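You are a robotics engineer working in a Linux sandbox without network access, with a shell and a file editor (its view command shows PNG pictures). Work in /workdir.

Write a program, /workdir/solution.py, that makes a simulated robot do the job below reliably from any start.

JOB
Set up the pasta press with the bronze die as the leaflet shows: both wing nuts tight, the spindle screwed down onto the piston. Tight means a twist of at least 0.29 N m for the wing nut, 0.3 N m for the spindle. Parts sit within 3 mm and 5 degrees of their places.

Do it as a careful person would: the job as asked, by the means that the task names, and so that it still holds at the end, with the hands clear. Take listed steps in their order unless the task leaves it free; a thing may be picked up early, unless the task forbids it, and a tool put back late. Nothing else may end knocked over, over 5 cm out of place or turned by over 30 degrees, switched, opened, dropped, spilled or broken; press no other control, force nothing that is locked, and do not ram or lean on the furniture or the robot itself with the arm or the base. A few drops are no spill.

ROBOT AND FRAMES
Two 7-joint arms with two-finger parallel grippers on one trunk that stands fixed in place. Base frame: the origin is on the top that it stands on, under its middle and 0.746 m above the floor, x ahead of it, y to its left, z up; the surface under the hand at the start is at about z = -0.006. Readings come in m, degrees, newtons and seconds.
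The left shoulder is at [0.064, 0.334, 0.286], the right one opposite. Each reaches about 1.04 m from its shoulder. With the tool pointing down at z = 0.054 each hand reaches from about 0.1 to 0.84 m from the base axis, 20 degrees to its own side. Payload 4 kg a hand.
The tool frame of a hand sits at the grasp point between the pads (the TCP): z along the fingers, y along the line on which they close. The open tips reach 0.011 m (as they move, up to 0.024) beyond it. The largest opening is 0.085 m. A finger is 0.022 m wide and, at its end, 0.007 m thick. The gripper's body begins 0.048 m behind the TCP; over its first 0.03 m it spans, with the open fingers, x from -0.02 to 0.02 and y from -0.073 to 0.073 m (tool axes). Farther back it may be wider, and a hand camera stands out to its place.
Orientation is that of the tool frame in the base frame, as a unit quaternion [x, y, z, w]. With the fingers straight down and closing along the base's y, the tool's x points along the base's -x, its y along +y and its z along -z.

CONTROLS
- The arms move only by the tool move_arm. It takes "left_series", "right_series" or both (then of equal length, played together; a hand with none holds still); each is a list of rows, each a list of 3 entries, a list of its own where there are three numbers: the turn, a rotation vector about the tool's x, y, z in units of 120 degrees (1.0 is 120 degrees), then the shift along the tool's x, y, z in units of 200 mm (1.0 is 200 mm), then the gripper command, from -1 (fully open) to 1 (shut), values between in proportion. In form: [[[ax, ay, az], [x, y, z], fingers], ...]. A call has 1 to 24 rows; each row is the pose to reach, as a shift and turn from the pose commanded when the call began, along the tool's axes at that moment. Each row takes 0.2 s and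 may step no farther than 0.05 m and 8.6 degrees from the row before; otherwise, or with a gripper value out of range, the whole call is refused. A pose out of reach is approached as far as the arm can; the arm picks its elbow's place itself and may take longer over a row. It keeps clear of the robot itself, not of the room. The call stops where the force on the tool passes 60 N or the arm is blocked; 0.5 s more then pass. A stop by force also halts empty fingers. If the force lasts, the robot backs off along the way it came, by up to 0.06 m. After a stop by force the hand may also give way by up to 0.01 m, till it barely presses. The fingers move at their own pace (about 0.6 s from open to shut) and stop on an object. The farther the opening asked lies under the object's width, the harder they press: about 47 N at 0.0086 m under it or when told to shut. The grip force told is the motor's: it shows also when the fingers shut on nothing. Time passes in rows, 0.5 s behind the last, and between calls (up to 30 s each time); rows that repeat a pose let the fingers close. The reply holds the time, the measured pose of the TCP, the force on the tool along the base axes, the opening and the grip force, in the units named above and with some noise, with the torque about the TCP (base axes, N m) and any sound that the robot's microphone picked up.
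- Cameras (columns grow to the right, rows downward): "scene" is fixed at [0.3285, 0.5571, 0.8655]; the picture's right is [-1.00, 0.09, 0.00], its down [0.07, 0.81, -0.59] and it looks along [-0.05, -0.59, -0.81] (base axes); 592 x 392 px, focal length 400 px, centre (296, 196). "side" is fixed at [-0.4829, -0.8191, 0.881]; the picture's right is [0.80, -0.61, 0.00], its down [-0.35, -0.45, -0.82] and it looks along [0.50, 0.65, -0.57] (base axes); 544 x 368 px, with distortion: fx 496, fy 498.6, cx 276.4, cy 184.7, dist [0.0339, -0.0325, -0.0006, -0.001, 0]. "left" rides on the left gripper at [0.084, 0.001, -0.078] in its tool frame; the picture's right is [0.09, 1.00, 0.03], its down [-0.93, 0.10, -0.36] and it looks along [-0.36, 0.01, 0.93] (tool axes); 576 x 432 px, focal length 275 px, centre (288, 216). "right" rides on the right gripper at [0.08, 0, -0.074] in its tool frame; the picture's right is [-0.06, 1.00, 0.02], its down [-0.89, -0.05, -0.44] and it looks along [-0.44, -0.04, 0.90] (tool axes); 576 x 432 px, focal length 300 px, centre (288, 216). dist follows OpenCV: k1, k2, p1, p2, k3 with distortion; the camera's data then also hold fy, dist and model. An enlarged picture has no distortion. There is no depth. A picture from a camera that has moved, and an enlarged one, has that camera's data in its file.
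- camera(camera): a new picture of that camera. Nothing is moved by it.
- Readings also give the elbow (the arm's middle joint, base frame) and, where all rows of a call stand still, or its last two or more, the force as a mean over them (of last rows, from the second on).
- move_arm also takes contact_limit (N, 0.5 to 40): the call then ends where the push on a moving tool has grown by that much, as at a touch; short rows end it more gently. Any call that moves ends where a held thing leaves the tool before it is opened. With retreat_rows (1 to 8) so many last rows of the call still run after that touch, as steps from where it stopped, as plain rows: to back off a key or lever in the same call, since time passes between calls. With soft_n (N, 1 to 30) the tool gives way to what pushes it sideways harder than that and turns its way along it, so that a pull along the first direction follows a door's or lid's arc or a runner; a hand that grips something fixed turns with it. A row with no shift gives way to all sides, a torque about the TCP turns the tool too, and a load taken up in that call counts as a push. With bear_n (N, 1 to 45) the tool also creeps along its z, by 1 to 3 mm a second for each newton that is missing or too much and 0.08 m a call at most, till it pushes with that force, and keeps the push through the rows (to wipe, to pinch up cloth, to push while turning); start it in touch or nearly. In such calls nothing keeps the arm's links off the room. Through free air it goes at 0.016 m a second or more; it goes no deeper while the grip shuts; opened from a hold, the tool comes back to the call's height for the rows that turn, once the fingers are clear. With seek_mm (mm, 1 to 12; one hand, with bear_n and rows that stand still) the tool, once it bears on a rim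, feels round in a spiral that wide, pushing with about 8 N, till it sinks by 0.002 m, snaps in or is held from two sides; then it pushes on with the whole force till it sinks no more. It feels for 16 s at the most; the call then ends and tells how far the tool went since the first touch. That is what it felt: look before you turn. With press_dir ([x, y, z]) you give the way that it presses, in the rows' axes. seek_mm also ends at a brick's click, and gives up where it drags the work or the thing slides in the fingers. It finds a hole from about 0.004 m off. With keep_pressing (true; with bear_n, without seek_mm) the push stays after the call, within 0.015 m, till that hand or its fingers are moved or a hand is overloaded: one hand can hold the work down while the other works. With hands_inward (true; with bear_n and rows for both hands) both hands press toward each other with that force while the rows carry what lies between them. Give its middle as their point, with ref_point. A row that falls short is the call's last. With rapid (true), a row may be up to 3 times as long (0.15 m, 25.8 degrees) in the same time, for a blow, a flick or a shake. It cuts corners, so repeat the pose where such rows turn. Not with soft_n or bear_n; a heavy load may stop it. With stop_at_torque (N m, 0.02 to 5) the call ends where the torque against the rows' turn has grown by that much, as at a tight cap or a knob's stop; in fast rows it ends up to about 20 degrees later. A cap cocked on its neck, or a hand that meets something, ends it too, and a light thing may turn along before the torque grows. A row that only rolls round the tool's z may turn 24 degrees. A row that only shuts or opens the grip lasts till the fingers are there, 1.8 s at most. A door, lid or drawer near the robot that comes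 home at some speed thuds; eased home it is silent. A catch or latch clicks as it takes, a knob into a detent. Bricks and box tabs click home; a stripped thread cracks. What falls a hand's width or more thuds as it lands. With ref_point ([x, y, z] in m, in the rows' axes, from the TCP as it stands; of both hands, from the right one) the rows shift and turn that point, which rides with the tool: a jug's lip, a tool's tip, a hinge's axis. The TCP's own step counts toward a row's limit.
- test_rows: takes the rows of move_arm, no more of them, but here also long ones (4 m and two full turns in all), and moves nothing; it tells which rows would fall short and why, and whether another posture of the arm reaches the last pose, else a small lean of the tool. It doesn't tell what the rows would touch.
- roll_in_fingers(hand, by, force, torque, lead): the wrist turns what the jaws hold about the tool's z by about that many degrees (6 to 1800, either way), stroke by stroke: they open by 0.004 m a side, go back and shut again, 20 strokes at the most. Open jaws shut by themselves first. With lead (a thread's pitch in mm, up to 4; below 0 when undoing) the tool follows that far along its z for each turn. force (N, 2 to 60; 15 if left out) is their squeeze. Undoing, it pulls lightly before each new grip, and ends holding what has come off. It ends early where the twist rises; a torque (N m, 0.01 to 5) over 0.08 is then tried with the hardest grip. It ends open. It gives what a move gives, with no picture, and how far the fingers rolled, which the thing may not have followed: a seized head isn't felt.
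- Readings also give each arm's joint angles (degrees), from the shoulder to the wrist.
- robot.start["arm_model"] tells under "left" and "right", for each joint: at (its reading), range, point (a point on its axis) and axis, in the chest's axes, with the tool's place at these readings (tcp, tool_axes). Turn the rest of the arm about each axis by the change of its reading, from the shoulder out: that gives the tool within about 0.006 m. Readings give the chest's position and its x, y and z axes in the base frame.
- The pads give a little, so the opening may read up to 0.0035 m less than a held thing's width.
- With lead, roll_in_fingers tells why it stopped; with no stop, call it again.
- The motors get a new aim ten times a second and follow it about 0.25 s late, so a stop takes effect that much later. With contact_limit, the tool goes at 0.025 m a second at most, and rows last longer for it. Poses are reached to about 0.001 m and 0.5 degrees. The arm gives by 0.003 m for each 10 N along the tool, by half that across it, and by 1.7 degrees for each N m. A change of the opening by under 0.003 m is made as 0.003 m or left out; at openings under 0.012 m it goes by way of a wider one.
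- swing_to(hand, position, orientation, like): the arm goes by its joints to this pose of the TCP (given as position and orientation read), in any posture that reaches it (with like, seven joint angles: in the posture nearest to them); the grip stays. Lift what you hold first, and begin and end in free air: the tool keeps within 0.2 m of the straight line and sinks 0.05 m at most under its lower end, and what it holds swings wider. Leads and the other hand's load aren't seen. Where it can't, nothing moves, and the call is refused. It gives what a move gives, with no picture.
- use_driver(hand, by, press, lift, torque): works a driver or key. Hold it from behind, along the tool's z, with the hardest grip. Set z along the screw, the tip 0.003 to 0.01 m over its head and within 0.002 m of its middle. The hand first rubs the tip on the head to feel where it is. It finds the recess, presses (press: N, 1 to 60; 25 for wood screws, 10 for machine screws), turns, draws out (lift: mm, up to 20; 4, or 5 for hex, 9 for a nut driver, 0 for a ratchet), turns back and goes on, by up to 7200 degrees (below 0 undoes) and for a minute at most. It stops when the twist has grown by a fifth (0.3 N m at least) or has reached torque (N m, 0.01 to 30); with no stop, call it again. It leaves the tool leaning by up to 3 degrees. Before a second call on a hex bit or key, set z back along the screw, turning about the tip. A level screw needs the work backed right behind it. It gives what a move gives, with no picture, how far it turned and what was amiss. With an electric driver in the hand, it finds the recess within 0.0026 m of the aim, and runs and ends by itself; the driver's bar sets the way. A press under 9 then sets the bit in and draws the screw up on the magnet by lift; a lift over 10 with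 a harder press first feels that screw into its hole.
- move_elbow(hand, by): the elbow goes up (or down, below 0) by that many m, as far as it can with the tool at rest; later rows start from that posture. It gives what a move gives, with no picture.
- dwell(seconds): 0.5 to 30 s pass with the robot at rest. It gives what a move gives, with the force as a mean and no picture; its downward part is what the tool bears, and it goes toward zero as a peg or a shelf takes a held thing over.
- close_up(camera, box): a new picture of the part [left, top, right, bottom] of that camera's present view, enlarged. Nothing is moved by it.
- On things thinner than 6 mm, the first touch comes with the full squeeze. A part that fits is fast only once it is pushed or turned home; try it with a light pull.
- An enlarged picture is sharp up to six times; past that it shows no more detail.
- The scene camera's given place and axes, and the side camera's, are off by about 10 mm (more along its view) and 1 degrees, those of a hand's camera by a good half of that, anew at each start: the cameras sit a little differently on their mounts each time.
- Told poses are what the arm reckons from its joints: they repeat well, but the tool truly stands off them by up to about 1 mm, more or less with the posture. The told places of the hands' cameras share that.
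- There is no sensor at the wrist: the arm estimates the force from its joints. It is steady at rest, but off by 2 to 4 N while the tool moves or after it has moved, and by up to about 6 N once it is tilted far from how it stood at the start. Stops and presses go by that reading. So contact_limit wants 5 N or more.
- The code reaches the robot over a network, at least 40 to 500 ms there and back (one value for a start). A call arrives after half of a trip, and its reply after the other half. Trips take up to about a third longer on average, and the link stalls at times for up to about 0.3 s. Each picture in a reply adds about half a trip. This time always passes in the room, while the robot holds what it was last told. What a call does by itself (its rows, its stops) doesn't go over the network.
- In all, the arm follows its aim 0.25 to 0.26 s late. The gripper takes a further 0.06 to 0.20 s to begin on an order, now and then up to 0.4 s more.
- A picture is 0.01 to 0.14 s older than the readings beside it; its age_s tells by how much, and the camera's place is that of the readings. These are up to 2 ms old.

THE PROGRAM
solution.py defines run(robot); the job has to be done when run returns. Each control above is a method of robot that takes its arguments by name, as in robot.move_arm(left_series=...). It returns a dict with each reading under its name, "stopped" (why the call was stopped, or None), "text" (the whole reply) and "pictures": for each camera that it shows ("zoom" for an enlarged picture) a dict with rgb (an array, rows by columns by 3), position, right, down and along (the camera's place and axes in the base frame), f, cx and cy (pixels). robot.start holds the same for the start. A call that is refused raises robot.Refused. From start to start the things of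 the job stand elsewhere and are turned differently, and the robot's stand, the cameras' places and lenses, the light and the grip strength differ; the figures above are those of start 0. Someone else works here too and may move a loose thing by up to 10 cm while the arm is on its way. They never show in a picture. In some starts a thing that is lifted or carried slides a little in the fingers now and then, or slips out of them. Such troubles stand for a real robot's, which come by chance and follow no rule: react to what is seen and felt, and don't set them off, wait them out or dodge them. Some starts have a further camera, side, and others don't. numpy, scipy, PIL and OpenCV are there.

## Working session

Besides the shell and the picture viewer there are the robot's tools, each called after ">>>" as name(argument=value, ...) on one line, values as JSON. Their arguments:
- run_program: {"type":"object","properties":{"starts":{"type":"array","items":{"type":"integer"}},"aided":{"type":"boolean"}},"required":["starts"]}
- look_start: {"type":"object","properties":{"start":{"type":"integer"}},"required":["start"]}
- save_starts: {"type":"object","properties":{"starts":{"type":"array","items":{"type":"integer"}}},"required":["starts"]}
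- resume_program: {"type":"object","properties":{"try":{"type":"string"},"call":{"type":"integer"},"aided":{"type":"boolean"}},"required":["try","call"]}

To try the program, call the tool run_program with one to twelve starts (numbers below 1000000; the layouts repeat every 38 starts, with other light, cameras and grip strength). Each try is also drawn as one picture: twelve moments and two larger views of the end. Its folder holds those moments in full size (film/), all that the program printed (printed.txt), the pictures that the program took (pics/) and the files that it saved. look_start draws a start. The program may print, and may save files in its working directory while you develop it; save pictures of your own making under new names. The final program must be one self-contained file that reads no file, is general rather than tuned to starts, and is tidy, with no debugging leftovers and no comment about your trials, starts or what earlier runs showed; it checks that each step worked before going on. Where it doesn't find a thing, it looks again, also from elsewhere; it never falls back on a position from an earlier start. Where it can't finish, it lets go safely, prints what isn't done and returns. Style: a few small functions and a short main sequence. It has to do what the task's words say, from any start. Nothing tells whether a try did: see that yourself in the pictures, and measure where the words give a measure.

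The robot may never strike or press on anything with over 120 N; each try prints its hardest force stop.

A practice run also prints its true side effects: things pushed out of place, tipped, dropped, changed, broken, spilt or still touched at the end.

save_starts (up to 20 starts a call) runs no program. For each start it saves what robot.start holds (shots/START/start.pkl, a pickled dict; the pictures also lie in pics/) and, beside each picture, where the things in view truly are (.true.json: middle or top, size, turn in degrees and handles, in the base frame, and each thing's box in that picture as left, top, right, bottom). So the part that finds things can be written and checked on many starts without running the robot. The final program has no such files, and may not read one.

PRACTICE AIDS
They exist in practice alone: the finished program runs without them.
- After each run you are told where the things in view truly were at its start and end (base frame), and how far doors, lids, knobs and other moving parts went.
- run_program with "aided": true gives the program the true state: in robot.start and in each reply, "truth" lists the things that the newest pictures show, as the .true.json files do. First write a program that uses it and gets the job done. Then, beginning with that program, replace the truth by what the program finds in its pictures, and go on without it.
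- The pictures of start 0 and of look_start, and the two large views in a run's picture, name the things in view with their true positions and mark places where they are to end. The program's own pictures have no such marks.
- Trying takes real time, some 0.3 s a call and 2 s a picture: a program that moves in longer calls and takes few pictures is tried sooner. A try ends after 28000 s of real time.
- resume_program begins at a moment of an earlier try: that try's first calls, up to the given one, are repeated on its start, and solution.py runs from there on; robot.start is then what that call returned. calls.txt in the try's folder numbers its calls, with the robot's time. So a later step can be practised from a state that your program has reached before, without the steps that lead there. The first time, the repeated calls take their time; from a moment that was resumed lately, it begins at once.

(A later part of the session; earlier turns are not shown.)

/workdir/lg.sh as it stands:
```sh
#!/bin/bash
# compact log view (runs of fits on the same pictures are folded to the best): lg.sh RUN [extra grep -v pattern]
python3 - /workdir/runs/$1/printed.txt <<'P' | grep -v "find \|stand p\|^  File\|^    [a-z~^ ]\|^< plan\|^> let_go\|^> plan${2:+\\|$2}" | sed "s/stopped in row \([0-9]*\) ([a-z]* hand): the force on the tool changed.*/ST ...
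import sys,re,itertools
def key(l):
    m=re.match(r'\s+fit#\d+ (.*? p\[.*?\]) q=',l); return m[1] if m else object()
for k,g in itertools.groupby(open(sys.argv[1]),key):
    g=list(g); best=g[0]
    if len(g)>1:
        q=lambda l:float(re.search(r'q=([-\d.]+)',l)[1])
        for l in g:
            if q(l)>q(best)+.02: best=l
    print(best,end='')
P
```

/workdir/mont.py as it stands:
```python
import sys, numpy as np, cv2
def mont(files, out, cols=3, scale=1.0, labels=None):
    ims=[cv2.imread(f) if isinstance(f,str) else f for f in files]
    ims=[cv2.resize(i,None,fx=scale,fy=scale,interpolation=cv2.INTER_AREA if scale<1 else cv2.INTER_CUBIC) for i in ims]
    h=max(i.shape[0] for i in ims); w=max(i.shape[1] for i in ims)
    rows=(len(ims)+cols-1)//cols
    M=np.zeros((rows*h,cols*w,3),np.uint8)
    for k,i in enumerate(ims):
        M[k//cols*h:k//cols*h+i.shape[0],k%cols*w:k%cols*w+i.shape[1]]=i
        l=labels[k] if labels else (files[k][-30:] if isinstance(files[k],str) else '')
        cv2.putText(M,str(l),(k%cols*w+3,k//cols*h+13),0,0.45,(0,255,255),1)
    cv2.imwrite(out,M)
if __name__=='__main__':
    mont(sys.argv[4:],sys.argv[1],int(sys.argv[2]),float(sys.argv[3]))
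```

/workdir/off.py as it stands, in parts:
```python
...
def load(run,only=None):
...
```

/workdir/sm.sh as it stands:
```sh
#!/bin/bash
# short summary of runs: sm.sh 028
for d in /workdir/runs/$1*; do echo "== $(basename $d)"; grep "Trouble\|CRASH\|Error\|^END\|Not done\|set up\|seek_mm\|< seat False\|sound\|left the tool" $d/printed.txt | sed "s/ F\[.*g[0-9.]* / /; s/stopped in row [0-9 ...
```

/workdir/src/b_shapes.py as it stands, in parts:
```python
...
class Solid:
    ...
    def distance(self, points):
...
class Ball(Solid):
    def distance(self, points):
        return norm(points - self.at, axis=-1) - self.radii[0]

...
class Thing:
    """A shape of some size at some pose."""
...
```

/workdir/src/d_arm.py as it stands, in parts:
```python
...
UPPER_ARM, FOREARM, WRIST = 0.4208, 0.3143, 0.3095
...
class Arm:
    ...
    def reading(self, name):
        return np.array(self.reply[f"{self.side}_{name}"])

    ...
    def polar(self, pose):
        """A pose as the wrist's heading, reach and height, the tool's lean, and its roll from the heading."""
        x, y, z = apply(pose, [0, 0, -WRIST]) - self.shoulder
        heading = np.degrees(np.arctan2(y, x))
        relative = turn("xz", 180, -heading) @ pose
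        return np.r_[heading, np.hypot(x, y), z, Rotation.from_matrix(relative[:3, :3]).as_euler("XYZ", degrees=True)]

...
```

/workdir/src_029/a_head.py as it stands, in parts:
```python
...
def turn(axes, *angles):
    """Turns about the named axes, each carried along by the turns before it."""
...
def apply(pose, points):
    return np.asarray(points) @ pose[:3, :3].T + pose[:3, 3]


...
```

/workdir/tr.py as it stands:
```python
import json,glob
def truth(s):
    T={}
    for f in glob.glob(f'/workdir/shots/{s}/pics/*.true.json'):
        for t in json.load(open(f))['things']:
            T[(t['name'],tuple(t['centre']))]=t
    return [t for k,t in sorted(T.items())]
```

>>> run_program(starts=[21,59,23,26])

```text
start 21: the program ran to its end; ended at 1775 s after 1148 calls; force stops 0; side effects: none; picture: runs/065_start21/film.png
truly, at the start (base frame, m): bronze die middle [0.11, -0.126, 0.004], turned -87.0 degrees; loaded barrel middle [0.094, 0.165, 0.033], turned -118.0 degrees; piston middle [0.245, 0.303, 0.014], turned 2.0 degrees; yoke middle [0.382, -0.447, 0.011], turned -65.0 degrees; wing nut middle [0.471, -0.1, 0.04], turned 54.0 degrees; wing nut middle [0.507, -0.184, 0.04], turned 39.0 degrees; spindle middle [0.431, -0.296, 0.008], turned 81.0 degrees; leaflet middle [0.547, 0.073, 0.132], turned -38.0 degrees; parts block middle [0.459, -0.117, 0.017], turned -46.0 degrees; steel ribbon die middle [0.148, 0.087, 0.004], turned -21.0 degrees
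truly, at the end (base frame, m): bronze die middle [0.288, -0.115, 0.052], turned -88.0 degrees; loaded barrel middle [0.288, -0.116, 0.086], turned -163.0 degrees; piston middle [0.288, -0.116, 0.116], turned -13.0 degrees; yoke middle [0.288, -0.115, 0.135], turned -39.0 degrees; wing nut middle [0.247, -0.082, 0.143], turned -38.0 degrees; wing nut middle [0.329, -0.147, 0.143], turned 170.0 degrees; spindle middle [0.288, -0.115, 0.175], turned 165.0 degrees; leaflet middle [0.547, 0.073, 0.132], turned -38.0 degrees; steel ribbon die middle [0.148, 0.087, 0.004], turned -21.0 degrees

start 59: the program ran to its end; ended at 1721 s after 1110 calls; force stops 0; side effects: none; picture: runs/065_start59/film.png
truly, at the start (base frame, m): bronze die middle [0.11, -0.126, 0.004], turned -87.0 degrees; loaded barrel middle [0.094, 0.165, 0.033], turned -118.0 degrees; piston middle [0.245, 0.303, 0.014], turned 2.0 degrees; yoke middle [0.382, -0.447, 0.011], turned -65.0 degrees; wing nut middle [0.471, -0.1, 0.04], turned 54.0 degrees; wing nut middle [0.507, -0.184, 0.04], turned 39.0 degrees; spindle middle [0.432, -0.296, 0.008], turned 81.0 degrees; leaflet middle [0.547, 0.073, 0.132], turned -38.0 degrees; parts block middle [0.459, -0.117, 0.017], turned -46.0 degrees; flour bag middle [0.83, -0.095, 0.093], turned 7.0 degrees
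truly, at the end (base frame, m): bronze die middle [0.288, -0.115, 0.052], turned -87.0 degrees; loaded barrel middle [0.288, -0.116, 0.086], turned 159.0 degrees; piston middle [0.288, -0.116, 0.116], turned -13.0 degrees; yoke middle [0.288, -0.114, 0.135], turned -38.0 degrees; wing nut middle [0.247, -0.082, 0.143], turned -60.0 degrees; wing nut middle [0.329, -0.147, 0.143], turned -159.0 degrees; spindle middle [0.288, -0.115, 0.175], turned -16.0 degrees; leaflet middle [0.547, 0.073, 0.132], turned -38.0 degrees; steel ribbon die middle [0.148, 0.087, 0.004], turned -21.0 degrees

start 23: the program ran to its end; ended at 1597 s after 843 calls; force stops 0; side effects: none; picture: runs/065_start23/film.png
truly, at the start (base frame, m): bronze die middle [0.287, 0.051, 0.006], turned -51.0 degrees; loaded barrel middle [0.458, 0.139, 0.038], turned -84.0 degrees; piston middle [0.46, -0.03, 0.017], turned 22.0 degrees; yoke middle [0.235, -0.363, 0.014], turned 38.0 degrees; wing nut middle [0.416, -0.315, 0.046], turned 82.0 degrees; wing nut middle [0.413, -0.367, 0.046], turned 165.0 degrees; spindle middle [0.438, -0.168, 0.01], turned 96.0 degrees; parts block middle [0.428, -0.279, 0.021], turned -96.0 degrees; flour bag middle [0.718, -0.48, 0.095]; leaflet middle [0.639, 0.026, 0.133], turned -93.0 degrees; flour bag middle [0.724, -0.639, 0.095]; steel ribbon die middle [0.326, 0.14, 0.006], turned -38.0 degrees
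truly, at the end (base frame, m): bronze die middle [0.319, -0.077, 0.058], turned -81.0 degrees; loaded barrel middle [0.319, -0.077, 0.095], turned -115.0 degrees; piston middle [0.32, -0.076, 0.128], turned 37.0 degrees; yoke middle [0.319, -0.077, 0.149], turned -88.0 degrees; wing nut middle [0.317, -0.02, 0.158], turned -157.0 degrees; wing nut middle [0.322, -0.134, 0.158], turned 158.0 degrees; spindle middle [0.319, -0.077, 0.193], turned 177.0 degrees

start 26: the program ran to its end; ended at 1704 s after 992 calls; force stops 0; side effects: none; picture: runs/065_start26/film.png
truly, at the start (base frame, m): bronze die middle [0.463, 0.264, 0.007], turned -113.0 degrees; loaded barrel middle [0.441, -0.004, 0.039], turned 19.0 degrees; piston middle [0.253, 0.207, 0.018], turned 25.0 degrees; yoke middle [0.221, -0.142, 0.015], turned 178.0 degrees; wing nut middle [0.445, -0.283, 0.046], turned -68.0 degrees; wing nut middle [0.442, -0.336, 0.046], turned -121.0 degrees; spindle middle [0.451, -0.161, 0.011], turned -94.0 degrees; parts block middle [0.448, -0.273, 0.021], turned -106.0 degrees; steel ribbon die middle [0.422, 0.117, 0.007], turned -146.0 degrees; leaflet middle [0.636, 0.04, 0.134], turned -94.0 degrees; flour bag middle [0.692, -0.397, 0.101]
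truly, at the end (base frame, m): bronze die middle [0.319, -0.032, 0.059], turned -140.0 degrees; loaded barrel middle [0.319, -0.032, 0.096], turned 19.0 degrees; piston middle [0.319, -0.032, 0.129], turned -6.0 degrees; yoke middle [0.319, -0.032, 0.15], turned 92.0 degrees; wing nut middle [0.316, 0.025, 0.159], turned 165.0 degrees; wing nut middle [0.321, -0.089, 0.159], turned 49.0 degrees; spindle middle [0.319, -0.032, 0.194], turned 59.0 degrees; parts block middle [0.448, -0.273, 0.021], turned -106.0 degrees; flour bag middle [0.692, -0.397, 0.101]
```

```bash
cd /workdir; rm -rf /tmp/src_bak_065; cp -r src /tmp/src_bak_065; ./sm.sh 065; for s in 23 26; do ./lg.sh 065_start$s | awk '/> install.*spindle/{f=1} f' | head -24; done; grep -c "fall short" runs/065*/printed.txt
```

```text
== 065_start21
Trouble: the barrel is no longer where it was
Trouble: the spindle is no longer where it was
The press is set up.
END c1148 t1775 r1922 cpu304 mem339
5.78 2.79 0.82 0.58 5.67 2.79 0.92 0.49 -0.63 0.44 0.12 13.39 4.09 1.27 0.28 
bronze die [-0.2 0.1 50.8] 0.1;barrel [ 0.1 0.4 56.1] 0.2;piston [ -1.5 0.3 108.4] 0.3;yoke [ -0.3 -1. 133.7] 0.2;wing nut [ 56.2 -0.6 145.5] 0.0;wing nut [-56.4 -0.6 144.8] 0.0;spindle [ -0.5 -1.1 146. ] 0.0;
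== 065_start23
The press is set up.
END c843 t1597 r1577 cpu183 mem327
5.39 2.22 0.83 0.36 5.57 2.39 0.39 -0.22 0.31 0.03 14.41 3.92 0.89 0.81 
bronze die [ 0.4 -0.1 51.5] 0.1;barrel [-0.1 -0.7 56.1] 0.2;piston [ 0.5 -0.6 108.1] 0.1;yoke [ 0.3 -0. 132.2] 0.1;wing nut [ 55.9 0.1 144.3] 0.0;wing nut [-56.1 0. 144.3] 0.0;spindle [ 0.2 0. 145. ] 0.0;
== 065_start26
   c154 t188 l {} [461.7 263.9 65.0 yaw -13.0 tilt 179.6] left the tool; the commanded pose is now the  
Trouble: the left arm stopped:  the held thing left the tool; the commanded pose is now the measured one
   c244 t305 r {} [251.9 207.2 210.8 yaw 76.9 tilt 179.8] left the tool; the commanded pose is now the {'heard': 'thud'}
Trouble: the right arm stopped:  the held thing left the tool; the commanded pose is now the measured one
   c365 t482 r {} [440.3 -274.5 239.5 yaw -67.2 tilt 179.9] left the tool; the commanded pose is now the 
Trouble: the right arm stopped:  the held thing left the tool; the commanded pose is now the measured one
The press is set up.
END c992 t1704 r1724 cpu229 mem343
6.26 2.57 0.74 0.21 6.52 2.58 0.51 -0.25 0.22 -0.27 11.56 3.17 0.92 0.77 
bronze die [-0.3 -0. 51. ] 0.2;barrel [ 0.6 -0.3 55.8] 0.2;piston [ 0.5 -1. 107.7] 0.3;yoke [ -0.4 -0.9 131.8] 0.2;wing nut [ 55.8 0.3 144.1] 0.0;wing nut [-55.9 -0.5 144.1] 0.0;spindle [ -0.3 -0.8 144.6] 0.0;
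== 065_start59
Trouble: the right arm stopped: out of reach
The press is set up.
END c1110 t1721 r1797 cpu258 mem332
5.62 2.91 0.90 0.51 5.70 2.83 0.87 0.49 -0.48 0.37 0.07 13.37 4.19 1.42 0.65 
bronze die [ 0. 0.5 51.5] 0.1;barrel [ 0. -0.2 56.3] 0.3;piston [ -1.2 0.8 108.4] 0.3;yoke [ 0.3 -0.2 132.4] 0.2;wing nut [ 56.3 0.7 144.5] 0.0;wing nut [-55.7 0.4 144.2] 0.0;spindle [ 0.2 -0.1 145.1] 0.0;
> install c639 t1180 r1133 spindle
 fit#505 spindle p[106] q=0.71 [391.2 -172.9 7.0 y95.5 t85.8] moved [ 0.1 -4.9 -0.3]
 fit#514 spindle p[107] q=0.73 [391.4 -173.4 6.9 y95.5 t85.8] moved [ 0.2 -0.5 -0.1]
> pick c651 t1216 r1176 spindle[391.4 -173.4 6.9 y95.5 t85.8] grasp right w9 [26.1 19.7 82.0 y-0.0 t90.0]
 c652 t1220 r cl [469.2 -142.8 34.7 y95.5 t172.2] F[-1.2, -3.6, 0.7] T[0.48, -0.33, -0.04] w21.3 g0.0 
 fit#523 spindle p[108] q=0.74 [399.9 -163.7 47.7 y95.5 t85.7] moved [-0.9 0.1 -0. ]
> put_down c655 t1223 r1183 [82.7 150.0 7.4 y90.0 t86.0]
 fit#535 spindle p[109] q=0.50 [84.6 151.0 28.3 y92.2 t85.7] moved [ 1.9 0.8 -4.3]
 fit#542 spindle p[110] q=0.55 [83.6 150.5 7.9 y90.0 t85.4] moved [ 0.7 -0.1 -2.8]
 c662 t1238 r cl [164.3 176.6 31.9 y89.9 t176.1] F[1.1, -1.9, -2.0] T[0.41, 0.05, 0.01] w9.1 g71.5 STOP8
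< let_go spindle[82.9 150.4 7.4 y89.9 t85.8]
 fit#550 spindle p[111, 112] q=0.65 [83.8 150.4 7.5 y90.1 t85.8] moved [0.3 1.7 0.2]
 fit#562 spindle p[113] q=0.41 [164.1 149.4 89.7 y-87.8 t180.0] moved [-2.1 -0.9 -1.7]
 fit#566 spindle p[111, 112] q=0.41 [166.6 150.0 89.9 y88.7 t180.0] moved [-2.7 -0.3 -1.5]
 fit#568 spindle p[114] q=0.41 [166.9 148.9 90.8 y95.5 t180.0] moved [-2.4 -1.4 -0.7]
 fit#571 spindle p[115] q=0.87 [83.4 150.2 7.5 y90.0 t85.8] moved [-0.3 -0.3 -0.1]
 fit#580 spindle p[116] q=0.89 [83.7 150.4 7.7 y90.0 t85.8] moved [0.2 0.2 0.3]
> pick c686 t1273 r1236 spindle[83.7 150.4 7.7 y90.0 t85.8] grasp right w15 [2.9 17.6 56.6 y-99.5 t125.0]
 c687 t1277 r cl [138.8 150.3 28.6 y-0.6 t149.0] F[-2.4, -0.7, 2.5] T[0.09, -0.48, 0.1] w27.6 g0.1 
 fit#589 spindle p[117] q=0.84 [83.4 150.4 48.3 y89.9 t86.2] moved [0.4 0.3 0.3]
> put_down c690 t1280 r1243 [150.0 150.0 -0.8 y99.5 t0.0]
 fit#598 spindle p[118] q=0.80 [149.9 149.8 19.2 y100.6 t0.2] moved [ 0.2 -0.2 -4. ]
 fit#607 spindle p[119] q=0.79 [150.0 150.0 3.2 y99.6 t0.2] moved [-0.1 0.2 -0.2]
 c696 t1293 r cl [132.3 150.8 58.7 y-0.3 t125.1] F[0.9, -2.4, -2.2] T[0.39, -0.21, 0.29] w15.7 g69.7 STOP8
> install c779 t1307 r1301 spindle
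 fit#736 spindle p[131] q=0.75 [496.8 -164.0 7.6 y-93.7 t86.0] moved [ 0.3 -0.8 -0. ]
 fit#745 spindle p[132] q=0.80 [496.8 -164.1 7.9 y-93.6 t86.0] moved [-0.1 -0.1 0.3]
> pick c795 t1348 r1348 spindle[496.8 -164.1 7.9 y-93.6 t86.0] grasp right w9 [-26.2 19.7 82.2 y180.0 t90.0]
 c796 t1352 r cl [417.5 -133.5 33.9 y86.4 t176.0] F[-0.9, -1.6, -1.1] T[0.0, -0.04, 0.2] w20.9 g0.1 
 fit#754 spindle p[133] q=0.79 [496.4 -164.0 46.6 y-93.3 t85.7] moved [-0.5 0.3 -1.2]
> put_down c799 t1355 r1355 [222.3 297.7 7.7 y45.0 t86.0]
 fit#763 spindle p[134] q=0.73 [222.1 297.8 32.6 y45.1 t86.0] moved [0.2 0.2 0.3]
 fit#772 spindle p[135] q=0.76 [222.4 297.2 12.2 y45.2 t86.0] moved [ 0. -0.1 -0.5]
 c806 t1368 r cl [260.1 221.9 34.2 y-135.4 t176.2] F[-0.6, -3.8, -2.3] T[0.35, -0.13, 0.08] w9.1 g61.8 STOP8
< let_go spindle[222.6 297.7 6.9 y45.0 t86.0]
 fit#782 spindle p[136, 137] q=0.60 [223.0 298.2 7.5 y44.6 t86.0] moved [ 1.4 0.8 -0.1]
 fit#794 spindle p[138] q=0.59 [280.2 240.8 91.8 y-137.8 t180.0] moved [-2.7 0.3 -0.1]
 fit#796 spindle p[136, 137] q=0.40 [282.1 239.2 91.0 y47.1 t180.0] moved [-0.8 -1.3 -1. ]
 fit#800 spindle p[139] q=0.60 [280.2 240.8 91.8 y42.2 t180.0] moved [-2.7 0.3 -0.1]
 fit#802 spindle p[136, 137] q=0.24 [285.1 242.0 92.1 y-32.0 t180.0] moved [2.2 1.5 0.2]
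 fit#806 spindle p[140] q=0.41 [284.7 237.5 92.1 y-47.9 t180.0] moved [ 1.8 -3.1 0.1]
 fit#808 spindle p[136, 137] q=0.24 [285.1 242.0 92.2 y147.9 t180.0] moved [2.2 1.5 0.3]
 fit#811 spindle p[141] q=0.41 [283.8 238.6 92.0 y144.8 t180.0] moved [ 0.9 -2. 0.1]
 fit#814 spindle p[142] q=0.82 [222.7 298.9 7.2 y44.9 t86.0] moved [-0.3 0.7 -0.4]
 fit#823 spindle p[143] q=0.83 [222.6 298.8 7.7 y44.8 t86.0] moved [-0.2 -0.1 0.5]
> pick c841 t1420 r1416 spindle[222.6 298.8 7.7 y44.8 t86.0] grasp right w15 [-2.9 17.6 56.7 y-80.8 t125.0]
 c842 t1423 r cl [262.0 259.5 30.2 y-44.4 t149.1] F[0.1, -3.3, -1.8] T[0.45, 0.09, -0.13] w27.6 g0.1 
 fit#832 spindle p[144] q=0.85 [224.1 299.7 47.3 y44.3 t86.0] moved [ 1.3 1.3 -0.5]
runs/065_start21/printed.txt:156
runs/065_start23/printed.txt:0
runs/065_start26/printed.txt:0
runs/065_start59/printed.txt:217
```

View /workdir/runs/065_start21/film.png

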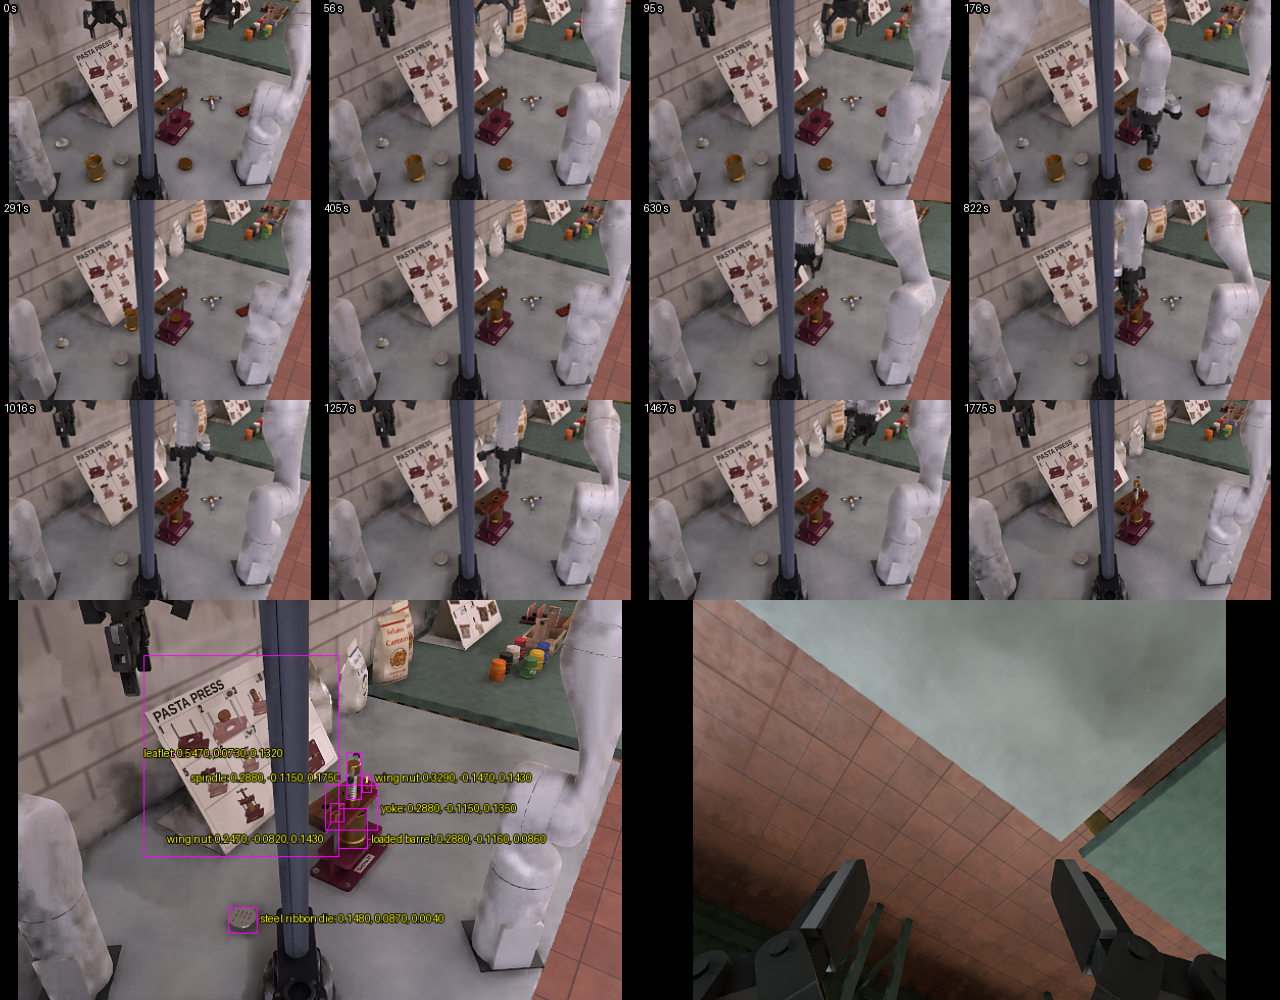

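```bash
cd /workdir; ./lg.sh 065_start59 | awk '/> install.*yoke/{exit} 1' | sed 's/rows* [0-9][0-9, to]*/rows /; s/by [0-9.]* m.*degrees//; s/[0-9.]* m /x m /g' | cut -c1-200 | uniq -c | grep -v "fit#" | head -70; grep "fall short" runs/065_start59/printed.txt | head -2; grep SHORT runs/065_start59/printed.txt
```

```text
      1 > install c143 t179 r202 bronze die
      1 > pick c154 t225 r215 bronze die[109.6 -126.4 -3.1 y51.6 t0.0] grasp left w47 [-0.0 -0.0 27.3 y-135.0 t180.0]
      1  c155 t227 l cl [109.2 -125.0 23.8 y-83.7 t179.7] F[0.2, 0.4, 1.8] T[0.15, 0.03, 0.02] w59.2 g0.1 
      1  c156 t228 l cl [109.7 -126.5 24.0 y-83.7 t179.7] F[-1.3, 0.5, 1.3] T[0.07, -0.2, 0.02] w59.2 g0.0 
      1 > seat c159 t232 r221 [287.9 -115.4 44.5 y51.6 t0.0]
      1  c168 t243 l cl [287.8 -115.9 72.2 y-83.7 t179.7] F[0.6, 0.0, -0.4] T[0.12, 0.06, 0.0] w46.9 g65.1 STOP10
      1 < seat True
      1 < let_go bronze die[287.5 -115.5 44.7 y51.6 t0.1]
      1 > install c181 t260 r247 barrel
      1  SHORT c210 right want [95.1 162.8 149.9 y171.6 t180.0] is [275.7 95.9 338.5 y156.2 t179.8] q[ 44. 27. -33. 70. 14. 87. 82.] model[63. 23. 0. 71. 0. 86. 93.] F[ 0. -1.3 -
      1 Trouble: the right arm stopped: out of reach
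      1 > recover c210 t288 r280 
      1 > install c340 t336 r355 barrel
      1 > pick c348 t350 r368 barrel[94.1 163.5 -3.4 y0.0 t0.0] grasp right w53 [0.0 0.0 73.3 y90.0 t180.0]
      1  c349 t352 r cl [94.3 163.6 69.6 y90.1 t179.8] F[0.1, -1.2, 0.4] T[0.19, 0.03, 0.02] w65.1 g0.2 
      1 > seat c352 t356 r374 [287.9 -115.4 49.2 y-83.4 t0.0]
      1  c360 t369 r cl [287.9 -114.6 122.9 y6.7 t179.6] F[0.0, -1.3, -2.9] T[0.26, 0.08, 0.03] w51.4 g77.3 STOP13
      1 < seat True
      1 < let_go barrel[287.7 -116.1 49.7 y-83.4 t0.2]
      1 > install c371 t382 r399 piston
      1 > pick c473 t490 r592 piston[244.4 303.3 -4.2 y51.6 t0.0] grasp left w13 [2.2 -3.8 43.5 y-60.0 t165.0]
      1  c474 t493 l cl [248.8 302.1 39.3 y-8.3 t165.0] F[-1.3, 0.0, 1.8] T[0.16, -0.36, -0.06] w25.2 g0.0 
      1 > put_down c477 t496 r597 [330.0 40.0 -3.4 y60.0 t0.0]
      1  c484 t508 l cl [335.0 39.3 39.7 y0.3 t165.1] F[-2.4, 0.3, 3.1] T[0.09, -0.5, 0.0] w12.9 g70.3 STOP9
      1 < let_go piston[330.0 39.3 -3.7 y60.1 t0.3]
      1 > pick c494 t520 r617 piston[330.9 39.7 -4.1 y60.1 t0.3] grasp left w13 [-0.0 -0.0 44.1 y-105.0 t180.0]
      1  c495 t523 l cl [330.7 39.8 39.8 y-45.0 t179.8] F[-0.2, 1.4, 4.4] T[-0.13, -0.04, 0.04] w25.2 g0.0 
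      1 > seat c498 t527 r622 [287.9 -115.4 98.0 y36.6 t0.0]
      1  c506 t536 l cl [287.8 -114.9 161.7 y-68.5 t179.8] F[-0.9, -1.3, 3.9] T[0.43, -0.38, -0.08] w12.9 g66.6 STOP10
      1  c507 t542 l {'bear_n': 45} [288.1 -115.9 141.6 y-68.5 t179.8] F[-6.3, 12.3, 43.2] T[0.55, -0.28, -0.12] w12.9 g66.0 
      1  c508 t544 l {'bear_n': 6} [288.1 -115.9 141.6 y-68.5 t179.8] F[-1.7, 0.5, 5.5] T[0.17, -0.55, -0.13] w12.9 g66.3 
      1 < seat True
      1  SHORT c509 left want [288.0 -115.3 142.2 y-68.5 t179.8] is [287.5 -116.1 139.7 y-68.5 t179.8] q[ 49. 38. -23. 89. 16. 57. -8.] model[63. 35. 0. 89. 0. 55. 5.] F[ 0. -1.4
      1 < let_go piston[288.2 -115.5 97.8 y36.6 t0.1]
    right hand would fall short: row 12 (row 12: the arm would meet the other arm; short by 0.017 m and 0.0 degrees; another posture of the arm reaches the last pose)
    right hand would fall short: row 12 (row 12: the arm would meet the other arm; short by 0.018 m and 0.0 degrees; another posture of the arm reaches the last pose)
   SHORT c210 right want [95.1 162.8 149.9 yaw 171.6 tilt 180.0] is [275.7 95.9 338.5 yaw 156.2 tilt 179.8] q[ 44.  27. -33.  70.  14.  87.  82.] model[63. 23.  0. 71.  0. 86. 93.] F[ 0.  -1.3 -0.2] | ''
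   SHORT c509 left want [288.0 -115.3 142.2 yaw -68.5 tilt 179.8] is [287.5 -116.1 139.7 yaw -68.5 tilt 179.8] q[ 49.  38. -23.  89.  16.  57.  -8.] model[63. 35.  0. 89.  0. 55.  5.] F[ 0.  -1.4  2.3] | ''
   SHORT c617 right want [246.4 -82.6 165.2 yaw -82.0 tilt 180.0] is [246.4 -82.3 162.5 yaw -81.9 tilt 179.9] q[  78.   13.   29.  124.   -9.   45. -124.] model[  53.   12.    0.  123.    0.   44. -135.] F[ 0.2 -0.1  0. ] | ''
   SHORT c669 right want [246.9 -83.2 191.6 yaw -82.1 tilt 179.6] is [246.5 -83.7 189.4 yaw -82.1 tilt 179.7] q[  20.   13.  -38.  120.   10.   51. -146.] model[  53.    9.    0.  121.   -0.   50. -134.] F[-1.4 -1.7 -2.6] | ''
   SHORT c675 right want [246.6 -81.9 190.4 yaw -81.9 tilt 179.9] is [246.5 -82.4 188.3 yaw -81.9 tilt 179.9] q[  24.   12.  -33.  120.    9.   50. -144.] model[  53.   10.    0.  121.   -0.   50. -135.] F[ 0.1 -1.4  0. ] | ''
   SHORT c683 right want [246.7 -83.6 190.9 yaw 72.2 tilt 179.7] is [246.3 -83.3 188.8 yaw 72.0 tilt 179.7] q[ -5.  33. -83. 119.  38.  62. -24.] model[ 53.  10.   0. 121.  -0.  50.  19.] F[ 0.4 -0.9 -0.8] | ''
   SHORT c703 right want [246.6 -82.4 190.6 yaw -54.6 tilt 179.7] is [246.7 -82.6 188.6 yaw -54.6 tilt 179.7] q[  17.   14.  -42.  119.   12.   51. -120.] model[  53.   10.    0.  120.   -0.   50. -107.] F[-0.6 -0.1 -0.4] | ''
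   SHORT c772 right want [328.7 -149.0 195.0 yaw -100.6 tilt 179.9] is [328.6 -148.4 192.3 yaw -100.6 tilt 179.9] q[  30.   11.   -6.  118.    2.   51. -136.] model[  34.   11.    0.  118.    0.   51. -135.] F[ 0.4 -0.4 -0.2] | ''
   SHORT c784 right want [329.1 -148.2 193.1 yaw -101.3 tilt 179.8] is [328.5 -147.7 191.1 yaw -101.3 tilt 179.9] q[   4.   15.  -37.  117.   11.   52. -148.] model[  34.   11.    0.  118.   -0.   51. -135.] F[ 0.6 -0.6 -0.5] | ''
   SHORT c790 right want [328.9 -148.1 192.9 yaw -101.1 tilt 179.9] is [328.5 -147.8 190.5 yaw -101.1 tilt 179.8] q[   1.   15.  -40.  117.   12.   52. -149.] model[  34.   11.    0.  118.   -0.   50. -135.] F[-0.1 -1.5 -1.2] | ''
   SHORT c823 right want [329.3 -147.4 192.0 yaw -100.7 tilt 179.7] is [329.0 -148.5 189.5 yaw -100.7 tilt 179.8] q[   3.   15.  -38.  117.   11.   52. -147.] model[  34.   11.    0.  118.   -0.   51. -134.] F[ 0.1  0.6 -1.2] | ''
   SHORT c836 right want [328.8 -148.3 190.7 yaw 61.4 tilt 179.8] is [328.3 -148.6 188.7 yaw 61.4 tilt 179.8] q[-22.  42. -89. 117.  46.  70. -25.] model[ 34.  11.   0. 118.  -0.  51.  27.] F[ 0.8 -1.5 -2.8] | ''
   SHORT c922 right want [246.2 -83.0 160.1 yaw -81.9 tilt 180.0] is [246.0 -83.1 157.9 yaw -83.0 tilt 179.8] q[  24.   16.  -35.  123.   13.   45. -150.] model[  53.   13.    0.  124.    0.   43. -136.] F[ 0.4 -1.7 -1.3] | ''
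   SHORT c1028 right want [288.5 -114.5 261.1 yaw -91.9 tilt 179.7] is [287.9 -114.8 258.6 yaw -91.9 tilt 179.9] q[   2.    8.  -45.  110.    6.   64. -142.] model[  43.    4.    0.  112.   -0.   64. -135.] F[-0.9 -0.5 -1.3] | ''
   SHORT c1040 right want [288.4 -115.0 257.2 yaw -91.5 tilt 179.8] is [287.4 -115.0 255.4 yaw -91.5 tilt 179.9] q[   0.    8.  -48.  111.    6.   64. -142.] model[  43.    4.    0.  112.   -0.   63. -135.] F[ 0.1 -0.9 -0.5] | ''
   SHORT c1045 right want [287.5 -115.2 226.7 yaw -27.8 tilt 179.9] is [287.1 -115.4 224.4 yaw -27.9 tilt 179.7] q[-12.  18. -68. 114.  19.  60. -92.] model[ 43.   7.   0. 116.  -0.  57. -71.] F[ 0.1 -1.   0.3] | ''
```

```bash
cd /workdir; for s in 21 59; do grep "fall short" runs/065_start$s/printed.txt | sed 's/ *\([a-z]*\) hand.*(row [0-9]*: \([^;]*\);.*/\1 \2/' | uniq -c; done;  grep "fall short" runs/065_start59/printed.txt | awk 'NR%18==0' | cut -c1-190; python3 - <<'E'
from off import *
import os
for run in [os.path.basename(x) for x in glob.glob('runs/06[15]*')]:
    arms,P=load(run,only=[]); out=[]
    S=load.D['snap']; st=S[min(S)]['fixed'][0][1]; W=Thing('walls',st@turn('z',-90))
    for side in arms:
        e=np.array([d['reply'][side+'_elbow'] for d in load.D['pics']]); q=np.array([d['reply'][side+'_joint angles'] for d in load.D['pics']])
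        out.append(f"{side} minwall {W.distance(e).min():.2f} q3 {np.percentile(q[:,2],[0,10,50,90,100]).round()}")
    print(run,*out)
E
```

```text
     38 right the arm would meet the other arm
      1 right the arm would meet the robot's body
      3 right the arm would meet the other arm
      1 right the arm would meet the robot's body
      1 right the arm would meet the other arm
      1 right the arm would meet the robot's body
      3 right the arm would meet the other arm
      1 right the arm would meet the robot's body
      1 right the arm would meet the other arm
      1 right the arm would meet the robot's body
      7 right the arm would meet the other arm
      1 right the arm would meet the robot's body
     97 right the arm would meet the other arm
    177 right the arm would meet the other arm
      1 right the arm would meet the robot's body
      3 right the arm would meet the other arm
      1 right the arm would meet the robot's body
     31 right the arm would meet the other arm
      1 right the arm would meet the robot's body
      3 right the arm would meet the other arm
    right hand would fall short: row 18, 19, 20, 21, 22, 23, 24 (row 18: the arm would meet the other arm; short by 0.038 m and 3.0 degrees; another posture of the arm reaches the last pose)
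    right hand would fall short: row 7, 16, 17, 18, 19, 20, 21, 22, 23, 24 (row 7: the arm would meet the other arm; short by 0.031 m and 5.0 degrees; another posture of the arm reaches the 
    right hand would fall short: row 1, 2, 3, 4, 5, 6, 7, 8, 9, 10, 11, 12, 13, 14, 15, 16, 17, 18, 19, 20, 21, 22, 23, 24 (row 1: the arm would meet the other arm; short by 0.032 m and 3.0 
    right hand would fall short: row 1, 2, 3, 4, 5, 6, 7, 8, 9, 10, 11, 12, 13, 14, 15, 16, 17, 18, 19, 20, 21, 22, 23, 24 (row 1: the arm would meet the other arm; short by 0.032 m and 6.0 
    right hand would fall short: row 1, 2, 3, 4, 5, 6, 7, 8, 9, 10, 11, 12, 13, 14, 15, 16, 17, 18, 19, 20, 21, 22, 23, 24 (row 1: the arm would meet the other arm; short by 0.032 m and 5.0 
    right hand would fall short: row 1, 2, 3, 4, 5, 6, 7, 8, 9, 10, 11, 12, 13, 14, 15, 16, 17, 18, 19, 20, 21, 22, 23, 24 (row 1: the arm would meet the other arm; short by 0.025 m and 7.0 
    right hand would fall short: row 1, 2, 3, 4, 5, 6, 7, 8, 9, 10, 11, 12, 13, 14, 15, 16, 17, 18, 19, 20, 21, 22, 23, 24 (row 1: the arm would meet the other arm; short by 0.033 m and 7.0 
    right hand would fall short: row 10, 11, 12, 13, 14, 15, 16, 17, 18, 19, 20, 21, 22, 23, 24 (row 10: the arm would meet the other arm; short by 0.043 m and 22.0 degrees; another posture 
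    right hand would fall short: row 10, 11, 12, 13, 14, 15, 16, 17, 18, 19, 20, 21, 22, 23, 24 (row 10: the arm would meet the other arm; short by 0.027 m and 12.0 degrees; another posture 
    right hand would fall short: row 10, 11, 12, 13, 14, 15, 16, 17, 18, 19, 20, 21, 22, 23, 24 (row 10: the arm would meet the other arm; short by 0.041 m and 15.0 degrees; another posture 
    right hand would fall short: row 5, 6, 7, 8, 9, 10, 11, 12, 13, 14, 15, 16, 17, 18, 19, 20, 21, 22, 23, 24 (row 5: the arm would meet the other arm; short by 0.023 m and 0.0 degrees; ano
    right hand would fall short: row 9, 10, 11, 12, 13, 14, 15, 16, 17, 18, 19, 20, 21, 22, 23, 24 (row 9: the arm would meet the other arm; short by 0.005 m and 2.0 degrees; another posture
065_start23 left minwall 0.22 q3 [-44. -13.   0.   6.  34.] right minwall 0.35 q3 [-122. -106.  -20.    5.   75.]
061_start80 left minwall 0.31 q3 [-44. -17.   1.  96. 138.] right minwall 0.39 q3 [-37.  -8.  26.  34.  90.]
061_start88 left minwall 0.13 q3 [-32.  -4.  -1.  15.  37.] right minwall 0.26 q3 [-127.  -67.    0.   43.   90.]
061_start89 left minwall 0.30 q3 [-47. -15.   7.  53.  96.] right minwall 0.35 q3 [-114.  -59.   -6.    2.   23.]
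061_start77 left minwall 0.27 q3 [-50. -22.  -6.   6.  38.] right minwall 0.25 q3 [-124. -112.  -24.    2.   38.]
061_start79 left minwall 0.24 q3 [-46. -16.   1.  55. 136.] right minwall 0.36 q3 [-39.  -8.  14.  24.  27.]
061_start76 left minwall 0.33 q3 [-50. -21.   2.  82. 127.] right minwall 0.32 q3 [-73. -32.  -6.   2.  28.]
065_start59 left minwall 0.09 q3 [-48. -15.  -5.   1.  36.] right minwall 0.44 q3 [-126. -118.   -4.   10.   73.]
065_start21 left minwall 0.06 q3 [-46. -16.  -2.  -0.  46.] right minwall 0.35 q3 [-134. -111.   -0.   10.   52.]
061_start82 left minwall 0.29 q3 [-50. -20.  -1.  20.  86.] right minwall 0.39 q3 [-38. -21.  16.  21.  27.]
061_start90 left minwall 0.29 q3 [-63. -20.   4.  40.  94.] right minwall 0.34 q3 [-112.  -36.   -3.    8.   41.]
065_start26 left minwall 0.17 q3 [-52. -30.  -3.  10.  84.] right minwall 0.40 q3 [-118.  -65.   -2.    8.   24.]
```

```bash
cd /workdir; python3 - <<'E'
from off import *
import os
def swivel(a):
    w=apply(a.pose,[0,0,-WRIST])-a.shoulder; u=w/norm(w); e=a.reading('elbow')-a.shoulder; e-=u*(e@u); up=np.array([0,0,1.])-u*u[2]; up/=norm(up)
    return np.degrees(np.arctan2(np.cross(up,u)@e,up@e))
for run in ['065_start21','065_start59']:
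    arms,P=load(run,only=[]); out=[]
    S=load.D['snap']; st=S[min(S)]['fixed'][0][1]; W=Thing('walls',st@turn('z',-90))
    for i,d in enumerate(load.D['pics'][:75]):
        a=arms[d['side']]; a.reply=d['reply']
        if a.side=='left' and (i<32 or W.distance(a.reading('elbow'))<.2) or run[-1]=='1' and i<32: print(i,a.side[0],'polar',(a.polar(a.pose)*[1,100,100,1,1,1]).round().astype(int),'q',a.reading('joint angles').round().astype(int),f"sw {swivel(a):.0f} wall {W.distance(a.reading('elbow')):.2f}")
E
```

```text
0 l polar [-29  44  35  -8 -15 150] q [  1  23 -41  80   3  95 138] sw 20 wall 0.13
1 r polar [   4   44   35    1  -17 -176] q [-39  41 -86  80  30 107 137] sw -56 wall 0.77
2 l polar [-60  49  44  -9  -5 119] q [ 49  26 -23  54   1 104 111] sw 15 wall 0.26
3 l polar [-44  62  27 -22 -21 132] q [ 36  49 -23  45  -7 106 126] sw 21 wall 0.21
4 l polar [-90  51  28  19  -6  71] q [85 30 -7 76 22 82 64] sw 6 wall 0.35
5 l polar [-66  51  27   0   0  54] q [64 31 -3 77  2 72 53] sw 3 wall 0.32
6 l polar [-62  57  33   0   0 -17] q [ 68  38  15  53  -9  90 -11] sw -8 wall 0.36
7 l polar [-74  41  28  14  14 -45] q [ 91  18  23  96   8  52 -43] sw -7 wall 0.29
8 l polar [-59  53  27   0   0 -73] q [ 75  34  28  75 -16  75 -61] sw -16 wall 0.37
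9 l polar [ -58   49   27    0    0 -138] q [  86   32   46   84  -23   74 -119] sw -24 wall 0.36
10 r polar [  34   41   43   11  -16 -144] q [  8  16 -37  73  -4 108 134] sw -15 wall 0.67
11 r polar [  27   49   27   14  -26 -149] q [  6  32 -35  80  -1  96 139] sw -21 wall 0.60
12 r polar [ 90  31  27 -19  -7 -71] q [ 54   6 -38 112  24  72  58] sw -6 wall 0.62
13 r polar [ 49  33  27   0   0 -71] q [ 29   9 -22 110   4  61  67] sw -5 wall 0.64
14 r polar [ 43  56  27  -1 -20  -2] q [42 37 -3 65  2 99  1] sw -4 wall 0.50
15 r polar [50 19 28 -8 18 22] q [ 45 -13  -4 128   8  47 -23] sw 1 wall 0.61
16 r polar [38 33 27  0  0 53] q [ 37   7   0 112   0  61 -53] sw -1 wall 0.63
17 r polar [ 38  29  27   0   0 118] q [  40    2    2  117    0   60 -118] sw -1 wall 0.62
18 r polar [  25   30   37   11  -22 -153] q [ 31  -1   6 101 -10 103 154] sw -1 wall 0.62
19 r polar [  22   34   39    4   -9 -158] q [ 28   4   7  92  -4  94 159] sw -1 wall 0.63
20 r polar [  -4   20   36   -2    4 -154] q [ 16 -17  14 114   7  78 146] sw -9 wall 0.55
21 r polar [ -59   39   35   12  -27 -157] q [-19  14  52  92 -15 109 172] sw 14 wall 0.71
22 l polar [-48  43  37 -19 -17 129] q [ 36  17 -17  81 -15  99 127] sw 8 wall 0.22
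23 l polar [-44  46  39  -7  -7 135] q [ 36  20 -13  71  -3  96 132] sw 8 wall 0.22
24 l polar [-24  31  39  -4  -3 126] q [ 20   0  -4  96  -4  87 127] sw 1 wall 0.20
25 l polar [ -6  22  38 -15 -14 133] q [ 12 -13   6 108 -14  98 132] sw 3 wall 0.12
26 r polar [  17   64   24   14  -26 -150] q [  9  52 -24  45   1 110 142] sw -23 wall 0.51
27 r polar [27 42 28  1 10 -3] q [34 18 10 94 -5 58  7] sw 2 wall 0.63
28 r polar [27 42 28  1 10 -3] q [34 18 10 94 -5 58  7] sw 2 wall 0.63
29 r polar [27 42 28  1 10 -3] q [34 18 10 94 -5 58  7] sw 2 wall 0.63
30 r polar [27 42 28  1 10 -3] q [34 18 10 94 -5 58  7] sw 2 wall 0.63
31 l polar [-84  46  13   0   0   0] q [ 74  35 -15 100  12  46 -11] sw 10 wall 0.37
46 l polar [-25  52  24 -19 -24 141] q [  0  40 -46  77   4  91 126] sw 32 wall 0.06
58 l polar [ -8  29  13   0 -15   0] q [ 12  18   5 131  -2  46   2] sw -1 wall 0.17
59 l polar [ -8  28   8   0 -15   0] q [ 11  25   4 136  -3  34   4] sw -1 wall 0.15
60 l polar [ -8  27   9   0 -15   0] q [ 12  23   5 137  -2  35   4] sw -1 wall 0.15
0 l polar [-30  56  33  -9 -14 149] q [ 17  38 -28  56   5 102 138] sw 21 wall 0.14
2 l polar [-60  52  44  -8  -5 120] q [ 48  34 -30  44   7 109 108] sw 23 wall 0.26
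3 l polar [-44  65  26 -22 -21 132] q [ 35  55 -32  36   0 110 122] sw 30 wall 0.21
4 l polar [-87  52  29  19  -6  73] q [ 79  32 -15  72  26  85  64] sw 10 wall 0.37
5 l polar [-63  51  27   0   0  57] q [ 57  31 -11  77   6  72  52] sw 8 wall 0.29
6 l polar [-58  63  32  -2  -9 -13] q [ 59  48   5  35  -6 107 -12] sw -1 wall 0.34
7 l polar [-73  38  27  14  14 -45] q [ 85  13  14 103  13  50 -48] sw -3 wall 0.27
8 l polar [-60  50  27   0   0 -75] q [ 72  29  19  81 -10  72 -67] sw -9 wall 0.34
9 l polar [ -62   48   27    0    0 -142] q [  84   29   36   84  -17   72 -126] sw -18 wall 0.36
22 l polar [-49  47  36 -20 -16 129] q [ 37  23 -19  73 -14 100 124] sw 11 wall 0.22
23 l polar [-45  50  39  -7  -7 135] q [ 36  27 -16  60   0 100 129] sw 11 wall 0.22
24 l polar [-23  35  39  -4  -3 126] q [ 16   5  -8  90  -3  88 126] sw 2 wall 0.21
25 l polar [-31  20  39 -10  -3 109] q [ 20 -16  -8 108 -11  92 113] sw -4 wall 0.09
60 l polar [ -9  29  13   0 -15   0] q [  9  18   1 131   0  46   0] sw 1 wall 0.17
61 l polar [ -8  28   8   0 -15   0] q [  9  25   1 136   0  33   0] sw 1 wall 0.14
62 l polar [ -8  27   9   0 -15   0] q [  9  23   1 137   0  35   0] sw 1 wall 0.15
```

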